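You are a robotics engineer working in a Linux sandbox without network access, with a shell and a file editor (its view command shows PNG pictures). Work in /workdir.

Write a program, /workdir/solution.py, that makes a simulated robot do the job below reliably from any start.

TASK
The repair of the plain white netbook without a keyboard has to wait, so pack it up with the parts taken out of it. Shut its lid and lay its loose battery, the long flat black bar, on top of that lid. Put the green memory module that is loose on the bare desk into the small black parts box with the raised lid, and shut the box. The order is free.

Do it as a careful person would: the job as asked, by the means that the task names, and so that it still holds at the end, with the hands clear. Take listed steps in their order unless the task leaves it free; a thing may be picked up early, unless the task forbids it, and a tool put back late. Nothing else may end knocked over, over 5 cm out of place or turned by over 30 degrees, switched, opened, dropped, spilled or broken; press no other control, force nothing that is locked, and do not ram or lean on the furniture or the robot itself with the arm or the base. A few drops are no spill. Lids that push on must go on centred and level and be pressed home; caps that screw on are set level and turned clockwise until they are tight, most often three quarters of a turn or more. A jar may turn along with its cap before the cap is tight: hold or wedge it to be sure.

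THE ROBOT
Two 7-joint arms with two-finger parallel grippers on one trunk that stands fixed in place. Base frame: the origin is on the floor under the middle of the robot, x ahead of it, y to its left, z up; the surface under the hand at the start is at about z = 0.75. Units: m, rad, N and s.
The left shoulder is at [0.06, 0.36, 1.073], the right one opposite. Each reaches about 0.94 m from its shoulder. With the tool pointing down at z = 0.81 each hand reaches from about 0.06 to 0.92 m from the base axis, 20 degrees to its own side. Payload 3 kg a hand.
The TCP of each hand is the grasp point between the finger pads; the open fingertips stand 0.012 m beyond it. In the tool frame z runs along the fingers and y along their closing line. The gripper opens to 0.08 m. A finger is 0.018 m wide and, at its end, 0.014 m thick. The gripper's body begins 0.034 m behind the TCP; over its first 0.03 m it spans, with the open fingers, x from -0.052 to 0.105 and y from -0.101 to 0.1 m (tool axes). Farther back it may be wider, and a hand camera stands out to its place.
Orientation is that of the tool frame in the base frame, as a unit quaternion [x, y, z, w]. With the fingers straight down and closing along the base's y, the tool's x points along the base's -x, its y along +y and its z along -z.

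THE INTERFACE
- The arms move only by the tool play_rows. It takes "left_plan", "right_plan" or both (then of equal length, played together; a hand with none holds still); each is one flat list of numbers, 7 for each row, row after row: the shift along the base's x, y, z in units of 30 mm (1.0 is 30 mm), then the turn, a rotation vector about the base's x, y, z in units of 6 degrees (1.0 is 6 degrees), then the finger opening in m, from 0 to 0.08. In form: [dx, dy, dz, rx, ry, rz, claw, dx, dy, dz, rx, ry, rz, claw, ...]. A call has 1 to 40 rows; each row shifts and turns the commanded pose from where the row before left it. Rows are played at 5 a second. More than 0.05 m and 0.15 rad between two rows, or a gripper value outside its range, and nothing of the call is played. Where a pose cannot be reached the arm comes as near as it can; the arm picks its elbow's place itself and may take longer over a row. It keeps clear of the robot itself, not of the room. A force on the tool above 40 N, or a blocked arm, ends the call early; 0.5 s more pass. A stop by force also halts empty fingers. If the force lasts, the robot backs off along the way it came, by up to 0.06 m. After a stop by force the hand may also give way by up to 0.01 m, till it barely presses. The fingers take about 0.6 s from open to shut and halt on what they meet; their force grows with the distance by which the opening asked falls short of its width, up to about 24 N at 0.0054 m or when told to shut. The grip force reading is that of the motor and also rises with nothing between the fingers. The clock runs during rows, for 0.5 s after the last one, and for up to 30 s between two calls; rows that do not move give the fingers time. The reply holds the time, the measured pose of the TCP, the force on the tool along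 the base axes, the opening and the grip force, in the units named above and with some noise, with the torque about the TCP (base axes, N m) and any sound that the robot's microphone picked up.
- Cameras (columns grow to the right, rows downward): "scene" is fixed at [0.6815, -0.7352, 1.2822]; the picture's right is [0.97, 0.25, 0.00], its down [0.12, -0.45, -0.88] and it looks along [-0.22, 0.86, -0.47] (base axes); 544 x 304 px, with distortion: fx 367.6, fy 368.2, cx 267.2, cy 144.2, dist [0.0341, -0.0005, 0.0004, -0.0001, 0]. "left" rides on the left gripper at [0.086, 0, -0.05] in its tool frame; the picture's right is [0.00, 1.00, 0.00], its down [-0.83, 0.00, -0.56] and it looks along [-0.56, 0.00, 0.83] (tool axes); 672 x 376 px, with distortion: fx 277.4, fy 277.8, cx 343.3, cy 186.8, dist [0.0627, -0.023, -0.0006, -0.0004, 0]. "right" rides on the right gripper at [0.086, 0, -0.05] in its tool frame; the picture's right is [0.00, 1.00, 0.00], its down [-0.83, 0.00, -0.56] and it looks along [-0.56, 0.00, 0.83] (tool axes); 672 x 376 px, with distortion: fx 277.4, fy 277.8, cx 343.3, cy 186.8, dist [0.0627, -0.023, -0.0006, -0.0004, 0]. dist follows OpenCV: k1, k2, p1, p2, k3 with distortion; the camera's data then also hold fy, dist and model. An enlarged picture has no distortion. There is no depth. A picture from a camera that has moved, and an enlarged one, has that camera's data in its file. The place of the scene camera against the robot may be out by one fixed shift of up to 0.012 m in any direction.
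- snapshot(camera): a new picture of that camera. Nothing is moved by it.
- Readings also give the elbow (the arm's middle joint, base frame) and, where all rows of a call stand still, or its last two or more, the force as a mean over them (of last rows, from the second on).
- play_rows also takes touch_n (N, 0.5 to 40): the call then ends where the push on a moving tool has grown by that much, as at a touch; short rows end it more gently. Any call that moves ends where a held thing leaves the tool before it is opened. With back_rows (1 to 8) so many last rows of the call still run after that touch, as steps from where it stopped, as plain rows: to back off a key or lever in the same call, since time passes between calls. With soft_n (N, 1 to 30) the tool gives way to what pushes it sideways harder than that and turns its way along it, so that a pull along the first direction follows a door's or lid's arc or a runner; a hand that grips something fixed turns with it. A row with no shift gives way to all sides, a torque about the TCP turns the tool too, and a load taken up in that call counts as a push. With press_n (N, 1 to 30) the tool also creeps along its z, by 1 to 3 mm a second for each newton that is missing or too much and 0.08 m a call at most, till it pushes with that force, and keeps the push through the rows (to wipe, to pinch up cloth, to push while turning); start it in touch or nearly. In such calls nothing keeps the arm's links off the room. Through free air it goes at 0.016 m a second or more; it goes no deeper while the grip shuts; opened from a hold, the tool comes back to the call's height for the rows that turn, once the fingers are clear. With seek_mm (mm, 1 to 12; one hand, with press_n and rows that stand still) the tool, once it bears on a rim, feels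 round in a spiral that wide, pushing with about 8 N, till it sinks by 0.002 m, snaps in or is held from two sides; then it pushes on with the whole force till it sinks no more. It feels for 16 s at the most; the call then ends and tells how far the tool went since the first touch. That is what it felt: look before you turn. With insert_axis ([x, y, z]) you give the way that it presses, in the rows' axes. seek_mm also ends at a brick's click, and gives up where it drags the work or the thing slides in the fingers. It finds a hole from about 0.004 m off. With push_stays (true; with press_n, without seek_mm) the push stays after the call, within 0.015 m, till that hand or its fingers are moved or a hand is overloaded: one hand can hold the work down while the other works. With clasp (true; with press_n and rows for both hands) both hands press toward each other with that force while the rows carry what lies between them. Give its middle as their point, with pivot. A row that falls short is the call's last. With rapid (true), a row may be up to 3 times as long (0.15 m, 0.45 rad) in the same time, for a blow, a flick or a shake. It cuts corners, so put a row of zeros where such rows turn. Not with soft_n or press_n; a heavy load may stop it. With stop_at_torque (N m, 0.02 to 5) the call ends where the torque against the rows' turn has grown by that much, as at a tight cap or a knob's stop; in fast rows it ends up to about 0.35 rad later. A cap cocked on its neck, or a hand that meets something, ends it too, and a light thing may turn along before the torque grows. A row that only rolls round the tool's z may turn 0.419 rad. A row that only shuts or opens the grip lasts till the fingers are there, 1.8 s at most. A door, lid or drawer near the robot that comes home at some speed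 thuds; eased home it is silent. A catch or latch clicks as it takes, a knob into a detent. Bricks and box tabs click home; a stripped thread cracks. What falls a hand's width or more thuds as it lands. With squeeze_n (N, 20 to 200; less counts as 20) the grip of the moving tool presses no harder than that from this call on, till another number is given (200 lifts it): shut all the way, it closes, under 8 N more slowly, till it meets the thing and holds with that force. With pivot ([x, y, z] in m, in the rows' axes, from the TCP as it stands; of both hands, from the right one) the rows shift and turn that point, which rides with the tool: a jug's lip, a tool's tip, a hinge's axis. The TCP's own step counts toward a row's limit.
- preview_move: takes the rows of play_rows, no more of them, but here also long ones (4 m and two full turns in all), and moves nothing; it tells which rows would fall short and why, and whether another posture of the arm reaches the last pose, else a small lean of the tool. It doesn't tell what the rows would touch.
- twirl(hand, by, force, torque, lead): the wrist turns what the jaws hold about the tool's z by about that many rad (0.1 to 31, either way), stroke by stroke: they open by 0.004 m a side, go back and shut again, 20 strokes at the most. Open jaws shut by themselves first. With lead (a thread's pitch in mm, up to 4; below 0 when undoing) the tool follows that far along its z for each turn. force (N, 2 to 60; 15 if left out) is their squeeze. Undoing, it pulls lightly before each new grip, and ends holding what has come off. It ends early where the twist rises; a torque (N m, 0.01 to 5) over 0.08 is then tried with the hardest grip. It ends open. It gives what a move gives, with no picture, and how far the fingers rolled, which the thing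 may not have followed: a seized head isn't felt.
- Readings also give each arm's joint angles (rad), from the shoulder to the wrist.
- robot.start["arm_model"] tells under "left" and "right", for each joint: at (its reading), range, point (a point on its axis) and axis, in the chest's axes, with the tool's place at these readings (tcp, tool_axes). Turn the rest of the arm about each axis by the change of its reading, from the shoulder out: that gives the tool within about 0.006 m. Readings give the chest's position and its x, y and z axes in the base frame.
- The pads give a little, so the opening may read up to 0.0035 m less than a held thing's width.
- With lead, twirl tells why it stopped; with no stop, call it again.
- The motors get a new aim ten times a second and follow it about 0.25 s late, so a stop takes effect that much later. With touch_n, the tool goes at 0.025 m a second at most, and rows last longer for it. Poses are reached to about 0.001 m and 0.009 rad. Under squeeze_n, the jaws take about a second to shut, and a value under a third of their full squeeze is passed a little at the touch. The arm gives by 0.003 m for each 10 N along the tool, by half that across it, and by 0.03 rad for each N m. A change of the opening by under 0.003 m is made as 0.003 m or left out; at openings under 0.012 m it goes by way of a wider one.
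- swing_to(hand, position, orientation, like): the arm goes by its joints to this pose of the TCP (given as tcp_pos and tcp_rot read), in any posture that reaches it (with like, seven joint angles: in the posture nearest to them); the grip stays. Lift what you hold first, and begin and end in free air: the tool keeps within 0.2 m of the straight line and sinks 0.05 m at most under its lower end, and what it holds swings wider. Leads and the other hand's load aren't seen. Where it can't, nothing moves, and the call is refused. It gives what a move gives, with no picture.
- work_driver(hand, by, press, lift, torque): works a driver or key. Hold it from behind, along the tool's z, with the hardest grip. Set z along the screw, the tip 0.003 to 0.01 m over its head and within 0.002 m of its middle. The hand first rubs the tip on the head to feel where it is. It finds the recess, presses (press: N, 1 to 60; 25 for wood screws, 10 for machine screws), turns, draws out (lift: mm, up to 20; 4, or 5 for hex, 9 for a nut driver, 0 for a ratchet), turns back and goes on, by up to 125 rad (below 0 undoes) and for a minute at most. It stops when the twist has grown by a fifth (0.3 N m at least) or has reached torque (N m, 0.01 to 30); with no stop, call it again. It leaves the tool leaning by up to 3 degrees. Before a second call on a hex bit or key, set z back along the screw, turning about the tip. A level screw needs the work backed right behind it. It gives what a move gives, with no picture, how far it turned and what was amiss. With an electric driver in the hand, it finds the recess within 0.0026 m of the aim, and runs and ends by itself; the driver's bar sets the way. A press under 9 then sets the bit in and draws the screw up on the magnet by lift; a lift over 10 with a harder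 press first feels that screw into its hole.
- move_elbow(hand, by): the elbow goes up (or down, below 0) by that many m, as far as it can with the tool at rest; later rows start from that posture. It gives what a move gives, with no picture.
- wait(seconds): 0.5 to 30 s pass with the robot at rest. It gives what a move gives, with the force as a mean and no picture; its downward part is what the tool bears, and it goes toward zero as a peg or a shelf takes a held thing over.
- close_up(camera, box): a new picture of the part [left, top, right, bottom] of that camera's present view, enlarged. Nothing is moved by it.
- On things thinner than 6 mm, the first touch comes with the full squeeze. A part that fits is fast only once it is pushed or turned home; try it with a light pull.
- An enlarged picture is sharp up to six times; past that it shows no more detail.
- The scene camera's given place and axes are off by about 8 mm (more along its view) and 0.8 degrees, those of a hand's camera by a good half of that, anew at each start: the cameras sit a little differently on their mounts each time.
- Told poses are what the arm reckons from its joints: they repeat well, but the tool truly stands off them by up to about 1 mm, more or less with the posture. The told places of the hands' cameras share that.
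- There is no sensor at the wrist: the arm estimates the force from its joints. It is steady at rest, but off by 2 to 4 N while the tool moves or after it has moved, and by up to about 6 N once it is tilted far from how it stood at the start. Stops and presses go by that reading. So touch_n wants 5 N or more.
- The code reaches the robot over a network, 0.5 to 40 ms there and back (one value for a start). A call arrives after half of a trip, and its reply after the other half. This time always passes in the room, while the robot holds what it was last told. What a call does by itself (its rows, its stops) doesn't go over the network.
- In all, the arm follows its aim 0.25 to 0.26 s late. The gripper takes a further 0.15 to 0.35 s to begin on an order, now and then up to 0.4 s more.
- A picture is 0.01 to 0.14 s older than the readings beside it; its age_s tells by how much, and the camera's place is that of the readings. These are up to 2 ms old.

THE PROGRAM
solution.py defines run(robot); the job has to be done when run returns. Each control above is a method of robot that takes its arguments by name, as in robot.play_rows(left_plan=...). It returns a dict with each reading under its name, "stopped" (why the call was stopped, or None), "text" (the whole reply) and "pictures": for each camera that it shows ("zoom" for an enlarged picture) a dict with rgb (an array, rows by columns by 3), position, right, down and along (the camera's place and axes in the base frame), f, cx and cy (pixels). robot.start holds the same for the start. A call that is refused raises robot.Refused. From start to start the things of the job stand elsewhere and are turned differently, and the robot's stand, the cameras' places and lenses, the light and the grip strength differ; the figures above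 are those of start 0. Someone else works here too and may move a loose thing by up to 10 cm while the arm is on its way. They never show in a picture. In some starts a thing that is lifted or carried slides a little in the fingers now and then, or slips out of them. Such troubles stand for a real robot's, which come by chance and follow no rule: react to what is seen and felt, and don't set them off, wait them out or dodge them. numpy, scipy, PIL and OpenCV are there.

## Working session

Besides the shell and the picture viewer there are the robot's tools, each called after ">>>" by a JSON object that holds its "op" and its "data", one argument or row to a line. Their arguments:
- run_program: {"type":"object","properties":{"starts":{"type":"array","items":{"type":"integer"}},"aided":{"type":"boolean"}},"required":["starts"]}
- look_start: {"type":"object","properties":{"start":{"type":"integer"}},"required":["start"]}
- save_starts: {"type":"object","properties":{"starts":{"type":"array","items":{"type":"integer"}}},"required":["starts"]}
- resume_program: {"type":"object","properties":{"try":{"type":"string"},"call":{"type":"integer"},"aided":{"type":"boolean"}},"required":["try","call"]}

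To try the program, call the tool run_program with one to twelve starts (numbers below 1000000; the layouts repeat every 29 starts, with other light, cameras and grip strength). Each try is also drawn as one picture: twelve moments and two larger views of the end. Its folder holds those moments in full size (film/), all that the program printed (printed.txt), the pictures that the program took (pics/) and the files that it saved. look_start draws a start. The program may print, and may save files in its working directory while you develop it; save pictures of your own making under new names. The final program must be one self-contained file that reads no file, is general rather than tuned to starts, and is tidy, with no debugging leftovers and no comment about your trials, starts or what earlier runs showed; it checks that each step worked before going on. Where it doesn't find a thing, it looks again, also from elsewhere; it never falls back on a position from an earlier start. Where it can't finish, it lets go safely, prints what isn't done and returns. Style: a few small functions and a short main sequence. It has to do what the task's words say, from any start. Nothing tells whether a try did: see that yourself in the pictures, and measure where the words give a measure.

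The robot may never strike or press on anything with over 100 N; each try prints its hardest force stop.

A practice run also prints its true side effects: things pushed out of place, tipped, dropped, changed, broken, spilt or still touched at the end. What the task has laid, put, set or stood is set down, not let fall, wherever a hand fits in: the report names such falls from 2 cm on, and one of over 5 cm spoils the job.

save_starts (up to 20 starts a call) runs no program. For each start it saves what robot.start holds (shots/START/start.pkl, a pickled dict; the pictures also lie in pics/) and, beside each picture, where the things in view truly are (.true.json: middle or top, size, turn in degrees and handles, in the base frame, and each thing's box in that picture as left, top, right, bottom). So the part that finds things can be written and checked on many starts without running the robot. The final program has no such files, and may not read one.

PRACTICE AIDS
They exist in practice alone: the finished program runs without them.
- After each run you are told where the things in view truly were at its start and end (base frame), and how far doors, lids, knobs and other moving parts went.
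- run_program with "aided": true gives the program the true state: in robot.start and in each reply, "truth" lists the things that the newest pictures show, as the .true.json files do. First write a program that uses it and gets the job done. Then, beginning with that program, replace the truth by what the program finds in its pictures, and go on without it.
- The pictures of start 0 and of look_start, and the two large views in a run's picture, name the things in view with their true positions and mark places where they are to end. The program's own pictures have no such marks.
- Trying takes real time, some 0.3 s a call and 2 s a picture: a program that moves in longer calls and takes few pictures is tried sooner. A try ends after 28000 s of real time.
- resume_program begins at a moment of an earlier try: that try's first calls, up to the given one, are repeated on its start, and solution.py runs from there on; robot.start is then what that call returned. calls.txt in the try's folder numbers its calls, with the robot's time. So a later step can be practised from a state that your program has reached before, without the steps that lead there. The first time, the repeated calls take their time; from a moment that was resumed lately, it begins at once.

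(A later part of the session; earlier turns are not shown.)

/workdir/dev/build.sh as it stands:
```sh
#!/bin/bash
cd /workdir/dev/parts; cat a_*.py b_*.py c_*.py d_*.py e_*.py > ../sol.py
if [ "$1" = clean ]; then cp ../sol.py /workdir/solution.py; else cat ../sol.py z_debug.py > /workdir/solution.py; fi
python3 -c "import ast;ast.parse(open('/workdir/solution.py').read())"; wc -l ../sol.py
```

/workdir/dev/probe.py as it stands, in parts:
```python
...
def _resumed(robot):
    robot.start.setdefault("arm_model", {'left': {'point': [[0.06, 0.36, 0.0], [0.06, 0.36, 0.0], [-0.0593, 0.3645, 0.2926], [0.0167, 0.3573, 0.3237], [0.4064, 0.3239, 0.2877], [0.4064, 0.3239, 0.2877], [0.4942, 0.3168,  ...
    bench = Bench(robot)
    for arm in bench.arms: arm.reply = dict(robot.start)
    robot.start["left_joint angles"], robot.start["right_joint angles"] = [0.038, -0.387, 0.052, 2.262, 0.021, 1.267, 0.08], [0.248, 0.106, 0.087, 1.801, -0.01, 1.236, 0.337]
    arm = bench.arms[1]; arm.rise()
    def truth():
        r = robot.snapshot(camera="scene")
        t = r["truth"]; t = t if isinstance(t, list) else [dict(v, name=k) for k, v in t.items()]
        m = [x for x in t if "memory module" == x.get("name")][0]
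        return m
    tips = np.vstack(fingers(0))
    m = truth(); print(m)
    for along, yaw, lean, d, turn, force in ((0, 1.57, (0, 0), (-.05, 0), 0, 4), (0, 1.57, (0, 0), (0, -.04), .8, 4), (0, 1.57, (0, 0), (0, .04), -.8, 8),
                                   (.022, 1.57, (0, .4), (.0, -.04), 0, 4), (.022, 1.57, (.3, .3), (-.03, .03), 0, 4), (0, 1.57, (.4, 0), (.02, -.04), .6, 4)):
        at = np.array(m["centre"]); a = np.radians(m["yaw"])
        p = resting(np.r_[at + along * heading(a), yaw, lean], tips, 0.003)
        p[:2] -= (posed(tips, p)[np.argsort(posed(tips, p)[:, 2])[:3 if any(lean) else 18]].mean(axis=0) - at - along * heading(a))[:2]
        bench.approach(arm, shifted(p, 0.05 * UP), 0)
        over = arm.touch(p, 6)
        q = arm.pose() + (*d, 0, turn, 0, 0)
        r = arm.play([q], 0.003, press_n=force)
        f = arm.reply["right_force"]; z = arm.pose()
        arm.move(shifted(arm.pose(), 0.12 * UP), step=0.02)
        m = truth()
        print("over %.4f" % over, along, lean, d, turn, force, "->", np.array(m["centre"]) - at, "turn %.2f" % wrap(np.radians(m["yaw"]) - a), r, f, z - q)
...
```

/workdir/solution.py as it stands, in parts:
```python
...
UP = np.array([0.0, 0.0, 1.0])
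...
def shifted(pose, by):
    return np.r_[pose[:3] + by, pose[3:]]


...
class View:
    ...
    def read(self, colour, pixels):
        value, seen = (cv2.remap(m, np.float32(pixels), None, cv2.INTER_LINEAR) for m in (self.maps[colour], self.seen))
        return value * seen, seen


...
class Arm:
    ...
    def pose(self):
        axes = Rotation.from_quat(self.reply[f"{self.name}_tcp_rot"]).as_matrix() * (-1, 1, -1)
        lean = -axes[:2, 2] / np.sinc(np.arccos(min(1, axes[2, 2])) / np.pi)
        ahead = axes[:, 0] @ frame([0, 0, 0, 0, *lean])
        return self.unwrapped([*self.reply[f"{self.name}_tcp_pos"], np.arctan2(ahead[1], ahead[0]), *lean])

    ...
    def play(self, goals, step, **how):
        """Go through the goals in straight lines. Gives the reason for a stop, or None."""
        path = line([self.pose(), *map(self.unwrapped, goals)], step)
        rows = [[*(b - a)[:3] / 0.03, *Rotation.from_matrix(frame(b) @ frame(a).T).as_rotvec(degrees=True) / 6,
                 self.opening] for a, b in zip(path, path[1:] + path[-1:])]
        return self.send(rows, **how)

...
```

>>> {"op": "resume_program", "data": {
  "try": "016_start406",
  "call": 140
}}

```text
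start 406: the program ran to its end; ended at 1437 s after 347 calls; force stops 0; side effects: open netbook memory was dropped, not set down; memory module was let fall 8 cm into its place; picture: runs/041_start406/film.png
truly, at the start (base frame, m): plain netbook lid middle [0.448, 0.272, 0.843], turned to 134.3 degrees (shut 0.0, open 115.0); netbook battery middle [0.55, -0.225, 0.759], turned 0.0 degrees; plain netbook middle [0.32, 0.202, 0.761], turned -61.0 degrees; memory module middle [0.34, -0.15, 0.752], turned -90.0 degrees; parts box middle [0.734, -0.015, 0.765], turned 65.0 degrees; parts box lid middle [0.674, 0.013, 0.835], turned to 100.0 degrees (shut 0.0, open 105.0); volume dial middle [0.678, 0.322, 0.869], turned to 60.0 degrees (shut 0.0, open 240.0); mode switch middle [0.705, 0.329, 0.866], slid to 0.0 (shut 0.0, open 0.018); disc lid middle [0.689, 0.232, 0.865], turned to -0.0 degrees (shut 0.0, open 80.0); tuning dial middle [0.678, 0.142, 0.869], turned to 60.0 degrees (shut 0.0, open 240.0); power supply switch middle [0.721, -0.397, 0.837], turned to -12.0 degrees (shut -12.0, open 12.0); cross bit middle [0.58, -0.265, 0.758], turned -90.0 degrees; play button middle [0.706, 0.144, 0.863], slid to -0.0 (shut 0.0, open 0.002); carrying handle middle [0.754, 0.232, 0.85], turned to -0.0 degrees (shut 0.0, open 90.0); stickered netbook lid middle [0.498, -0.032, 0.782], turned to -0.0 degrees (shut 0.0, open 115.0); wire loop middle [0.688, -0.158, 0.752], turned -90.0 degrees
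truly, at the end (base frame, m): plain netbook lid middle [0.318, 0.2, 0.783], turned to -0.0 degrees (shut 0.0, open 115.0); netbook battery middle [0.316, 0.199, 0.797], turned 98.0 degrees; plain netbook middle [0.318, 0.2, 0.761], turned -62.0 degrees; memory module middle [0.664, -0.095, 0.752], turned -45.0 degrees; parts box middle [0.735, -0.014, 0.765], turned 64.0 degrees; parts box lid middle [0.675, 0.014, 0.835], turned to 99.9 degrees (shut 0.0, open 105.0); toothbrush middle [0.392, -0.533, 0.756], turned 21.0 degrees; dusting brush middle [0.368, -0.481, 0.756], turned 23.0 degrees; long flat screwdriver middle [0.434, -0.566, 0.763], turned 30.0 degrees; charging plug middle [0.586, -0.46, 0.756], turned 8.0 degrees; screw tin middle [0.393, -0.286, 0.764], turned -90.0 degrees; volume dial middle [0.678, 0.322, 0.869], turned to 60.0 degrees (shut 0.0, open 240.0); precision screwdriver middle [0.58, -0.334, 0.761], turned -90.0 degrees; voltage dial middle [0.724, -0.473, 0.842], turned to 0.0 degrees (shut 0.0, open 240.0); spare netbook keyboard middle [0.335, -0.78, 0.752], turned -86.0 degrees
truly, parts that move: plain netbook lid turns from 0 (shut) to 115 (open) degrees: 134.3 at the start, -0 to 134.3 on the way, -0 at the end; parts box lid turns from 0 (shut) to 105 (open) degrees: 100 at the start, 99.9 to 100 on the way, 99.9 at the end; volume dial turns from 0 (shut) to 240 (open) degrees: 60 at the start, 60 to 60 on the way, 60 at the end; mode switch slides from 0 (shut) to 18 (open) mm: 0 at the start, 0 to 0 on the way, 0 at the end; disc lid turns from 0 (shut) to 80 (open) degrees: -0 at the start, -0 to -0 on the way, -0 at the end; tuning dial turns from 0 (shut) to 240 (open) degrees: 60 at the start, 60 to 60 on the way, 60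 at the end; power supply switch turns from -12 (shut) to 12 (open) degrees: -12 at the start, -12 to -12 on the way, -12 at the end; play button slides from 0 (shut) to 2 (open) mm: -0 at the start, -0 to -0 on the way, -0 at the end
Setback: the memory module is not in the fingers
Setback: the memory module is not in the fingers
Setback: the memory module is not in the fingers
Setback: the memory module is not in the fingers
Setback: the memory module is not in the fingers
Setback: the memory module is not in the fingers
Setback: a finger came down on something near the memory module
Setback: a finger came down on something near the memory module
```

```bash
cd /workdir/runs; grep -E "find memory|chosen|clearing|PRINT|stopped" 041_start406/log.txt | sed 's/stopped in row \([0-9]*\) ([a-z]* hand): the force on the tool.\{0,25\}/TOUCH\1/' | cut -c1-170; echo; grep -E "find memory|chosen|clearing|PRINT|stopped" 038_start655/log.txt | sed 's/stopped in row \([0-9]*\) ([a-z]* hand): the force on the tool.\{0,25\}/TOUCH\1/'| cut -c1-170 | head -20; echo; grep -E "find|PRINT|SLIP" 016_start406/log.txt | cut -c1-150 | head -30
```

```text
  219 find memory module 6 views r 0.48 -> 23 [ 0.666 -0.092  0.742  2.353 -0.001  0.    -0.   ]
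  241 find memory module 6 views r 0.13 -> 119 [ 0.663 -0.096  0.742 -0.771  0.    -0.001 -0.   ]
  249 clearing [ 0.325 -0.135  0.75 ] [0.159 0.159 0.   ]
  250 chosen left cost 9.20 offset 0.001 opening 0.078 pitch 0.45 skew -1.57 to [ 0.326 -0.134  0.772 -2.355  0.038  0.039]
  262 play left t 558.9 {'touch_n': 6} at [ 0.66  -0.099  0.778 -2.344  0.308  0.313] F [1.4, 0.2, 2.5] open 0.0796 TOUCH7
  264 play left t 560.2 {'touch_n': 6} at [ 0.66  -0.098  0.778 -2.344  0.308  0.313] F [0.1, 0.2, 1.5] open 0.0796 TOUCH4
  266 play left t 562.0 {'touch_n': 10} at [ 0.66  -0.098  0.777 -2.346  0.309  0.307] F [0.9, 1.6, 3.0] open 0.0796 TOUCH7
  273 PRINT Setback: the memory module is not in the fingers
  315 find memory module 6 views r 0.13 -> 119 [ 0.664 -0.095  0.743 -0.776  0.    -0.002 -0.   ]
  323 clearing [ 0.325 -0.135  0.75 ] [0.159 0.159 0.   ]
  323 chosen left cost 11.59 offset -0.009 opening 0.078 pitch 0.30 skew -1.57 to [ 0.323 -0.136  0.771 -2.359  0.015  0.02 ]
  335 play left t 686.6 {'touch_n': 6} at [ 0.655 -0.105  0.783 -2.348  0.211  0.213] F [2.0, 0.9, 0.9] open 0.0801 TOUCH7
  337 play left t 687.9 {'touch_n': 6} at [ 0.656 -0.105  0.782 -2.348  0.212  0.211] F [0.9, 0.5, 1.4] open 0.0801 TOUCH4
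  339 play left t 690.0 {'touch_n': 10} at [ 0.656 -0.104  0.78  -2.355  0.212  0.205] F [2.8, 1.9, 1.2] open 0.0798 TOUCH7
  345 PRINT Setback: the memory module is not in the fingers
  388 find memory module 6 views r 0.13 -> 121 [ 0.664 -0.095  0.743  2.359  0.    -0.001  0.   ]
  396 clearing [ 0.325 -0.135  0.75 ] [0.159 0.159 0.   ]
  396 chosen left cost 19.13 offset -0.009 opening 0.078 pitch 0.30 skew -1.57 to [ 0.325 -0.134  0.771 -2.365  0.043  0.033]
  409 play left t 814.7 {'touch_n': 6} at [ 0.655 -0.105  0.781 -2.355  0.21   0.211] F [0.5, -0.3, -0.4] open 0.0798 TOUCH7
  410 play left t 816.0 {'touch_n': 6} at [ 0.656 -0.105  0.78  -2.355  0.21   0.211] F [0.5, 1.7, 0.6] open 0.0801 TOUCH4
  412 play left t 817.4 {'touch_n': 10} at [ 0.656 -0.105  0.779 -2.355  0.21   0.211] F [1.1, 0.6, 0.4] open 0.0801 TOUCH4
  418 PRINT Setback: the memory module is not in the fingers
  461 find memory module 6 views r 0.13 -> 121 [ 0.663 -0.095  0.743  2.359  0.    -0.002  0.   ]
  469 clearing [ 0.325 -0.135  0.75 ] [0.159 0.159 0.   ]
  470 chosen left cost 20.79 offset 0.010 opening 0.078 pitch 0.45 skew -1.57 to [ 0.329 -0.131  0.767 -2.355  0.102  0.1  ]
  485 play left t 943.8 {'touch_n': 6} at [ 0.667 -0.092  0.77  -2.359  0.318  0.312] F [-0.3, 0.0, 1.7] open 0.0801 TOUCH11
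  486 play left t 945.6 {'touch_n': 10} at [ 0.667 -0.092  0.769 -2.362  0.312  0.307] F [0.6, 1.3, 2.4] open 0.0801 TOUCH6
  494 PRINT Setback: the memory module is not in the fingers
  536 find memory module 6 views r 0.13 -> 124 [ 0.663 -0.095  0.742  2.367  0.    -0.001  0.   ]
  544 clearing [ 0.325 -0.135  0.75 ] [0.159 0.159 0.   ]
  545 chosen left cost 25.97 offset -0.009 opening 0.078 pitch 0.30 skew -1.57 to [ 0.323 -0.136  0.771 -2.359  0.015  0.02 ]
  559 play left t 1069.4 {'touch_n': 6} at [ 0.656 -0.104  0.78  -2.346  0.209  0.223] F [1.5, -0.3, 0.9] open 0.0796 TOUCH7
  560 play left t 1070.6 {'touch_n': 6} at [ 0.656 -0.104  0.78  -2.346  0.209  0.223] F [1.1, -0.4, 2.1] open 0.0796 TOUCH3
  562 play left t 1072.4 {'touch_n': 10} at [ 0.657 -0.104  0.778 -2.348  0.207  0.222] F [1.6, -0.1, 0.6] open 0.0796 TOUCH6
  567 PRINT Setback: the memory module is not in the fingers
  606 find memory module 6 views r 0.13 -> 123 [ 0.664 -0.095  0.743  2.358  0.    -0.001  0.   ]
  614 clearing [ 0.325 -0.135  0.75 ] [0.159 0.159 0.   ]
  615 chosen left cost 26.59 offset 0.010 opening 0.078 pitch 0.45 skew -1.57 to [ 0.329 -0.131  0.767 -2.354  0.102  0.097]
  626 play left t 1199.3 {'touch_n': 6} at [ 0.667 -0.093  0.769 -2.359  0.314  0.313] F [0.7, 0.2, 2.0] open 0.0796 TOUCH11
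  627 play left t 1201.1 {'touch_n': 10} at [ 0.667 -0.093  0.769 -2.353  0.313  0.314] F [0.3, -0.6, 3.4] open 0.0796 TOUCH6
  634 PRINT Setback: the memory module is not in the fingers
  672 find memory module 6 views r 0.13 -> 123 [ 0.663 -0.095  0.742  2.356  0.    -0.002  0.   ]
  682 chosen right cost 25.28 offset 0.016 opening 0.047 pitch 0.45 skew 0.00 to [ 0.752 -0.02   0.789  2.694 -0.112  0.12 ]
  689 play right t 1315.0 {'touch_n': 6} at [ 0.678 -0.114  0.832  2.352 -0.311  0.318] F [0.6, -0.4, 0.9] open 0.0471 TOUCH2
  689 play right t 1316.3 {'touch_n': 6} at [ 0.678 -0.115  0.832  2.35  -0.313  0.319] F [0.8, -1.1, 1.7] open 0.0471 TOUCH4
  690 play right t 1318.2 {'touch_n': 10} at [ 0.678 -0.115  0.831  2.343 -0.301  0.313] F [-1.6, -0.8, 4.2] open 0.0471 TOUCH6
  690 PRINT Setback: a finger came down on something near the memory module
  729 find memory module 6 views r 0.13 -> 126 [ 0.664 -0.095  0.743  2.357 -0.    -0.001 -0.   ]
  738 chosen right cost 33.27 offset 0.018 opening 0.040 pitch 0.30 skew 0.00 to [ 0.753 -0.021  0.781  2.698 -0.099  0.102]
  744 play right t 1424.6 {'touch_n': 6} at [ 0.68  -0.111  0.811  2.355 -0.205  0.207] F [-0.6, -0.2, 1.6] open 0.04 TOUCH4
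  745 play right t 1426.2 {'touch_n': 6} at [ 0.68  -0.111  0.81   2.362 -0.209  0.203] F [-1.8, 1.0, 1.8] open 0.04 TOUCH5
  746 play right t 1428.4 {'touch_n': 10} at [ 0.681 -0.11   0.806  2.361 -0.187  0.183] F [-0.6, -0.4, 0.8] open 0.04 TOUCH9
  746 PRINT Setback: a finger came down on something near the memory module

  176 find memory module 6 views r 0.48 -> 16 [ 0.366 -0.086  0.75   1.46   0.    -0.001 -0.   ]
  201 find memory module 6 views r 0.13 -> 89 [ 0.367 -0.085  0.743  1.464 -0.    -0.    -0.   ]
  209 clearing [0.315 0.    0.75 ] [0.15 0.15 0.  ]
  210 chosen left cost 0.35 offset -0.000 opening 0.078 pitch 0.00 skew -1.57 to [ 0.315 -0.     0.762 -3.926  0.001 -0.002]
  225 play left t 467.4 {'touch_n': 6} at [ 0.367 -0.086  0.762 -3.248 -0.006  0.004] F [0.5, -0.8, -0.7] open 0.08 TOUCH12
  226 play left t 468.9 {'touch_n': 10} at [ 0.368 -0.086  0.762 -3.248 -0.004  0.   ] F [0.1, 0.3, -0.4] open 0.08 TOUCH5
  236 play left t 483.0 {'touch_n': 6} at [ 0.315 -0.     0.762 -3.93  -0.002  0.001] F [0.0, 0.1, 1.4] open 0.0674 TOUCH13
  237 play left t 484.4 {'touch_n': 10} at [ 0.315 -0.001  0.762 -3.93  -0.002  0.001] F [-0.5, 0.7, 0.5] open 0.0674 TOUCH5
  285 find memory module 6 views r 0.13 -> 121 [ 0.315 -0.001  0.742  3.93  -0.001 -0.    -0.   ]
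  285 PRINT Setback: the memory module is not in its place yet
  289 find memory module 6 views r 0.13 -> 119 [ 0.315 -0.001  0.741  0.799 -0.001 -0.001 -0.   ]
  297 chosen left cost 0.09 offset 0.019 opening 0.054 pitch 0.00 skew 0.00 to [ 0.803  0.016  0.776 -2.988  0.088 -0.185]
  311 play left t 605.5 {'touch_n': 6} at [ 0.329  0.012  0.762 -2.345 -0.003  0.001] F [0.6, 0.5, 0.1] open 0.0543 TOUCH13
  311 play left t 606.8 {'touch_n': 10} at [ 0.329  0.012  0.762 -2.339  0.004  0.002] F [0.2, -0.3, 0.1] open 0.0545 TOUCH4
  315 PRINT Setback: the memory module is not in the fingers
  357 find memory module 6 views r 0.13 -> 107 [ 0.314 -0.089  0.744  0.772 -0.001  0.001  0.   ]
  366 chosen left cost 0.09 offset 0.019 opening 0.054 pitch 0.00 skew 0.00 to [ 0.803  0.015  0.776 -2.991  0.09  -0.184]
  379 play left t 729.0 {'touch_n': 6} at [ 0.329 -0.075  0.762 -2.364 -0.004  0.   ] F [-0.2, -0.3, 0.8] open 0.0536 TOUCH13
  380 play left t 730.5 {'touch_n': 10} at [ 0.329 -0.076  0.762 -2.368  0.     0.   ] F [0.7, -0.6, 0.9] open 0.0536 TOUCH5
  391 play left t 746.6 {'touch_n': 6} at [ 0.803  0.015  0.774 -2.991  0.092 -0.178] F [0.6, -0.5, 1.4] open 0.0299 TOUCH15

   34 find netbook 6 views r 0.48 -> 200 [ 0.319  0.2    0.749  5.216  0.001 -0.004  2.34 ]
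   50 find netbook 3 views r 0.13 -> 221 [ 0.319  0.201  0.748  5.219 -0.007 -0.008  2.328]
  103 find netbook 3 views r 0.13 -> 206 [ 0.317  0.199  0.75   5.21  -0.    -0.012 -0.06 ]
  108 find battery 6 views r 0.48 -> 147 [ 0.548 -0.227  0.743  0.001  0.001  0.003 -0.   ]
  123 find battery 3 views r 0.13 -> 154 [ 0.551 -0.224  0.752  3.136  0.004 -0.     0.   ]
  185 find netbook 3 views r 0.13 -> 209 [ 0.316  0.199  0.749  2.067  0.009 -0.003 -0.043]
  186 find battery 3 views r 0.13 -> 136 [ 0.315  0.199  0.778  1.721  0.001 -0.001  0.   ]
  190 find parts box 6 views r 0.48 -> 122 [ 0.734 -0.012  0.75   1.134  0.004  0.006  1.741]
  219 find parts box 6 views r 0.13 -> 174 [ 0.733 -0.014  0.75   1.135 -0.001  0.005  1.744]
  221 find memory module 6 views r 0.48 -> 36 [ 0.332 -0.149  0.742  1.566  0.001 -0.     0.   ]
  235 find memory module 3 views r 0.13 -> 70 [ 0.342 -0.149  0.745  1.567 -0.     0.    -0.   ]
  263 play right t 308.4 {} at [ 0.408 -0.154  0.816  1.799 -0.019  0.002] F [-0.4, 0.5, 0.3] open 0.0 SLIP  
  263 PRINT Setback: the right hand lost what it held
  290 find parts box 6 views r 0.13 -> 182 [ 0.733 -0.014  0.75   1.131  0.004  0.002  1.728]
  304 find memory module 3 views r 0.13 -> 54 [ 0.366 -0.148  0.745  1.353  0.001  0.001 -0.   ]
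  338 play right t 401.7 {} at [ 0.679 -0.131  0.863  2.7   -0.059  0.056] F [-1.0, -0.6, 1.4] open 0.0 SLIP  
  338 PRINT Setback: the right hand lost what it held
  366 find parts box 6 views r 0.13 -> 169 [ 0.733 -0.014  0.75   1.137 -0.002  0.005  1.744]
  394 find memory module 6 views r 0.13 -> 118 [ 0.663 -0.094  0.745  2.357 -0.    -0.001  0.   ]
  416 PRINT Setback: a finger came down on something near the memory module
  444 find parts box 6 views r 0.13 -> 176 [ 0.733 -0.014  0.75   1.133 -0.003  0.007  1.743]
  469 find memory module 6 views r 0.13 -> 125 [ 0.663 -0.095  0.742  2.363  0.    -0.001  0.   ]
  490 PRINT Setback: a finger came down on something near the memory module
  519 find parts box 6 views r 0.13 -> 161 [ 0.733 -0.014  0.75   1.135 -0.003  0.006  1.748]
  544 find memory module 6 views r 0.13 -> 123 [ 0.663 -0.095  0.743  2.36   0.    -0.001 -0.   ]
  565 PRINT Setback: a finger came down on something near the memory module
  590 find parts box 6 views r 0.13 -> 167 [ 0.733 -0.014  0.75   1.132  0.     0.003  1.732]
  615 find memory module 6 views r 0.13 -> 122 [ 0.664 -0.095  0.743  2.36  -0.    -0.001 -0.   ]
  636 PRINT Setback: a finger came down on something near the memory module
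  660 find parts box 6 views r 0.13 -> 173 [ 0.733 -0.014  0.75   1.136 -0.004  0.005  1.745]
```

View /workdir/runs/041_start406/film.png

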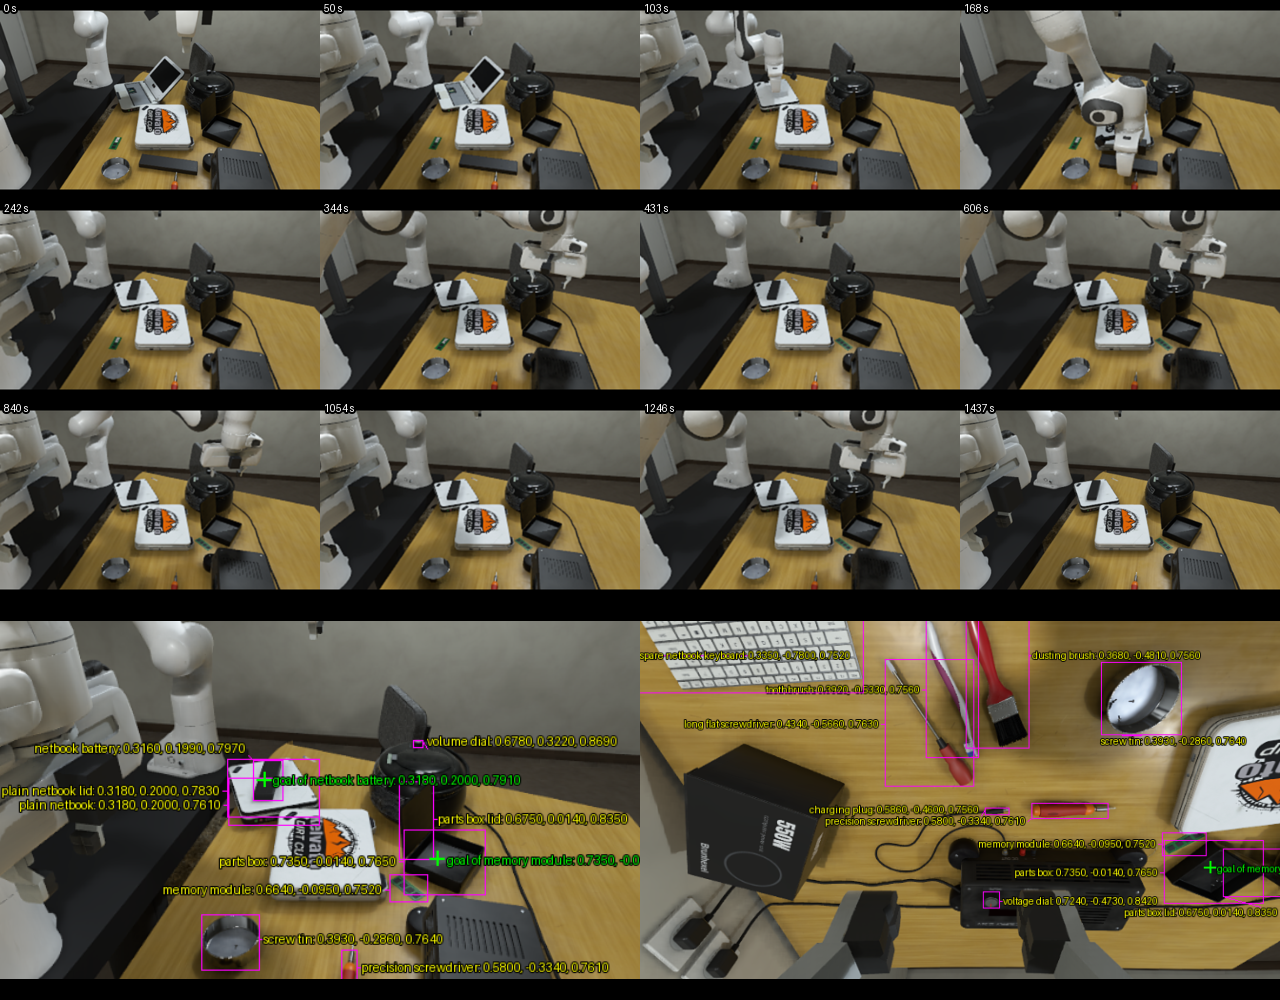

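```bash
cd /workdir/dev; python3 - <<'EOF'
s=open('probe.py').read()
i=s.index('    for along, yaw, lean'); j=s.index('        at = np.array')
s=s[:i]+'''    for along, yaw, lean, d, turn, force in ((0, 1.57, (0, 0), (-.05, 0), 0, -.002), (0, 1.57, (0, 0), (0, .04), .8, -.002), (0, 1.57, (0, 0), (0, -.04), -.8, 9),
                                   (.022, 1.57, (0, .4), (.0, .04), 0, -.002), (.022, 1.57, (0, .4), (.0, -.04), 0, 9), (.022, 1.57, (.3, .3), (-.02, .04), 0, -.002), (.0, 1.57, (.3, .3), (.02, -.04), 0.6, 9),
                                   (0, 1.57, (.4, 0), (.0, .04), -.6, -.002), (0, 1.57, (.15, .1), (.0, -.04), .6, -.003)):
'''+s[j:]
s=s.replace("        r = arm.play([q], 0.003, press_n=force)","        r = arm.play([q], 0.003, press_n=force) if force > 0 else arm.play([shifted(arm.pose(), force * UP), shifted(q, force * UP)], 0.003)")
open('probe.py','w').write(s)
EOF
./build.sh; cat probe.py >> ../solution.py
```

```text
734 ../sol.py
```

>>> {"op": "resume_program", "data": {
  "try": "031_start653",
  "call": 102,
  "aided": true
}}

```text
start 653: the program ran to its end; ended at 510 s after 81 calls; force stops 3, the hardest at 40 N; side effects: none; picture: runs/042_start653/film.png
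truly, at the start (base frame, m): plain netbook lid middle [0.448, 0.272, 0.843], turned to 134.3 degrees (shut 0.0, open 115.0); netbook battery middle [0.55, -0.225, 0.759], turned 0.0 degrees; plain netbook middle [0.32, 0.202, 0.761], turned -61.0 degrees; memory module middle [0.34, -0.15, 0.752], turned -90.0 degrees; parts box middle [0.763, -0.036, 0.765], turned 94.0 degrees; parts box lid middle [0.697, -0.041, 0.835], turned to 100.0 degrees (shut 0.0, open 105.0); volume dial middle [0.678, 0.322, 0.869], turned to 60.0 degrees (shut 0.0, open 240.0); mode switch middle [0.705, 0.329, 0.866], slid to 0.0 (shut 0.0, open 0.018); disc lid middle [0.689, 0.232, 0.865], turned to -0.0 degrees (shut 0.0, open 80.0); tuning dial middle [0.678, 0.142, 0.869], turned to 60.0 degrees (shut 0.0, open 240.0); carrying handle middle [0.754, 0.232, 0.85], turned to -0.0 degrees (shut 0.0, open 90.0); play button middle [0.706, 0.144, 0.863], slid to -0.0 (shut 0.0, open 0.002); cd radio middle [0.682, 0.232, 0.806], turned -90.0 degrees; stickered netbook lid middle [0.498, -0.032, 0.782], turned to -0.0 degrees (shut 0.0, open 115.0); cross bit middle [0.58, -0.265, 0.758], turned -90.0 degrees; stickered netbook top cover middle [0.493, -0.033, 0.765], turned -80.0 degrees
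truly, at the end (base frame, m): plain netbook lid middle [0.318, 0.2, 0.783], turned to -0.0 degrees (shut 0.0, open 115.0); netbook battery middle [0.317, 0.198, 0.797], turned -41.0 degrees; plain netbook middle [0.319, 0.2, 0.761], turned -62.0 degrees; memory module middle [0.391, -0.139, 0.752], turned -97.0 degrees; parts box middle [0.763, -0.036, 0.765], turned 94.0 degrees; parts box lid middle [0.697, -0.041, 0.835], turned to 100.0 degrees (shut 0.0, open 105.0); stickered netbook lid middle [0.499, -0.032, 0.782], turned to -0.0 degrees (shut 0.0, open 115.0); stickered netbook top cover middle [0.494, -0.033, 0.765], turned -80.0 degrees; screw tin middle [0.396, -0.287, 0.764], turned -90.0 degrees; stickered netbook middle [0.506, -0.03, 0.762], turned -80.0 degrees; precision screwdriver middle [0.58, -0.334, 0.761], turned -90.0 degrees; touchpad connector strip middle [0.374, 0.434, 0.75], turned -38.0 degrees; plain netbook top cover middle [0.314, 0.197, 0.765], turned -62.0 degrees; tuning dial middle [0.678, 0.142, 0.869], turned to 60.0 degrees (shut 0.0, open 240.0); play button middle [0.706, 0.144, 0.863], slid to -0.0 (shut 0.0, open 0.002); volume dial middle [0.678, 0.322, 0.869], turned to 60.0 degrees (shut 0.0, open 240.0)
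truly, parts that move: plain netbook lid turns from 0 (shut) to 115 (open) degrees: 134.3 at the start, -0 to 134.3 on the way, -0 at the end; parts box lid turns from 0 (shut) to 105 (open) degrees: 100 at the start, 100 to 100 on the way, 100 at the end; volume dial turns from 0 (shut) to 240 (open) degrees: 60 at the start, 60 to 60 on the way, 60 at the end; mode switch slides from 0 (shut) to 18 (open) mm: 0 at the start, 0 to 0 on the way, 0 at the end; disc lid turns from 0 (shut) to 80 (open) degrees: -0 at the start, -0 to -0 on the way, -0 at the end; tuning dial turns from 0 (shut) to 240 (open) degrees: 60 at the start, 60 to 60 on the way, 60 at the end; carrying handle turns from 0 (shut) to 90 (open) degrees: -0 at the start, -0 to -0 on the way, -0 at the end; play button slides from 0 (shut) to 2 (open) mm: -0 at the start, -0 to -0 on the way, -0 at the end
{'name': 'memory module', 'centre': [0.382, -0.122, 0.752], 'size': [0.068, 0.03, 0.003], 'yaw': -92.0, 'tilt': 0, 'foot_top_z': [0.75, 0.753]}
over 0.0004 0 (0, 0) (-0.05, 0) 0 -0.002 -> [-0.029  0.004  0.   ] turn -0.02 None [2.9, 1.5, 6.4] [ 0.001 -0.    -0.    -0.     0.001  0.001]
over 0.0005 0 (0, 0) (0, 0.04) 0.8 -0.002 -> [0.001 0.004 0.   ] turn 0.05 stopped in row 5 (right hand): the force on the tool passed its limit at 40 N (the readings are from after the stop); the commanded pose is now the measured one [0.7, -0.5, 1.7] [-0.001 -0.034  0.    -0.668 -0.     0.   ]
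over 0.0006 0 (0, 0) (0, -0.04) -0.8 9 -> [ 0.003 -0.022  0.   ] turn -0.23 None [-0.1, 0.6, 6.5] [-0.     0.     0.    -0.     0.001 -0.002]
over 0.0004 0.022 (0, 0.4) (0.0, 0.04) 0 -0.002 -> [0.    0.003 0.   ] turn 0.00 stopped in row 5 (right hand): the force on the tool passed its limit at 40 N (the readings are from after the stop); the commanded pose is now the measured one [1.3, 0.9, -0.2] [-0.001 -0.036 -0.     0.001 -0.003  0.   ]
over 0.0004 0.022 (0, 0.4) (0.0, -0.04) 0 9 -> [ 0.    -0.005  0.   ] turn 0.00 stopped in row 6 (right hand): the force on the tool passed its limit at 40 N (the readings are from after the stop); the commanded pose is now the measured one [1.3, 1.5, -1.8] [-0.     0.031  0.     0.     0.     0.   ]
over -0.0008 0.022 (0.3, 0.3) (-0.02, 0.04) 0 -0.002 -> [-0.013  0.033  0.   ] turn -0.10 None [0.4, -1.9, 8.4] [ 0.001 -0.001 -0.001 -0.     0.002 -0.007]
over -0.0010 0.0 (0.3, 0.3) (0.02, -0.04) 0.6 9 -> [ 0.029 -0.04   0.   ] turn 0.30 None [-1.5, 4.3, 12.9] [ 0.     0.001 -0.001  0.001  0.003  0.005]
over 0.0004 0 (0.4, 0) (0.0, 0.04) -0.6 -0.002 -> [0.008 0.04  0.   ] turn -0.33 None [-1.1, -0.9, 6.8] [ 0.    -0.    -0.001  0.001  0.004 -0.003]
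over 0.0011 0 (0.15, 0.1) (0.0, -0.04) 0.6 -0.003 -> [ 0.01  -0.034  0.   ] turn 0.24 None [0.3, 1.3, 2.7] [ 0.001 -0.001 -0.001 -0.    -0.007 -0.001]
```

```bash
cd /workdir/dev; ls; cat build.sh; wc -l parts/*
```

```text
base0.py
build.sh
collect.py
crop.py
data.py
e.py
free.npy
lg.sh
lid.txt
maps.py
mc0.npy
mc0.txt
mc1.npy
mc1.txt
mod.txt
mont.py
mounts.pkl
parts
parts_bak_030
probe.py
resume.py
sol.py
sol_t16.py
sub.py
t1.py
t10.py
t11.py
t12.py
t13.py
t14.py
t15.py
t16.py
t17.py
t18.py
t19.py
t2.py
t20.py
t21.py
t3.py
t4.py
t5.py
t6.py
t7.py
t8.py
t9.py
tab.py
v.py
vis.py
#!/bin/bash
cd /workdir/dev/parts; cat a_*.py b_*.py c_*.py d_*.py e_*.py > ../sol.py
if [ "$1" = clean ]; then cp ../sol.py /workdir/solution.py; else cat ../sol.py z_debug.py > /workdir/solution.py; fi
python3 -c "import ast;ast.parse(open('/workdir/solution.py').read())"; wc -l ../sol.py
  151 parts/a_models.py
  143 parts/b_vision.py
  120 parts/c_arm.py
  129 parts/d_bench.py
  191 parts/e_steps.py
   50 parts/z_debug.py
  784 total
```

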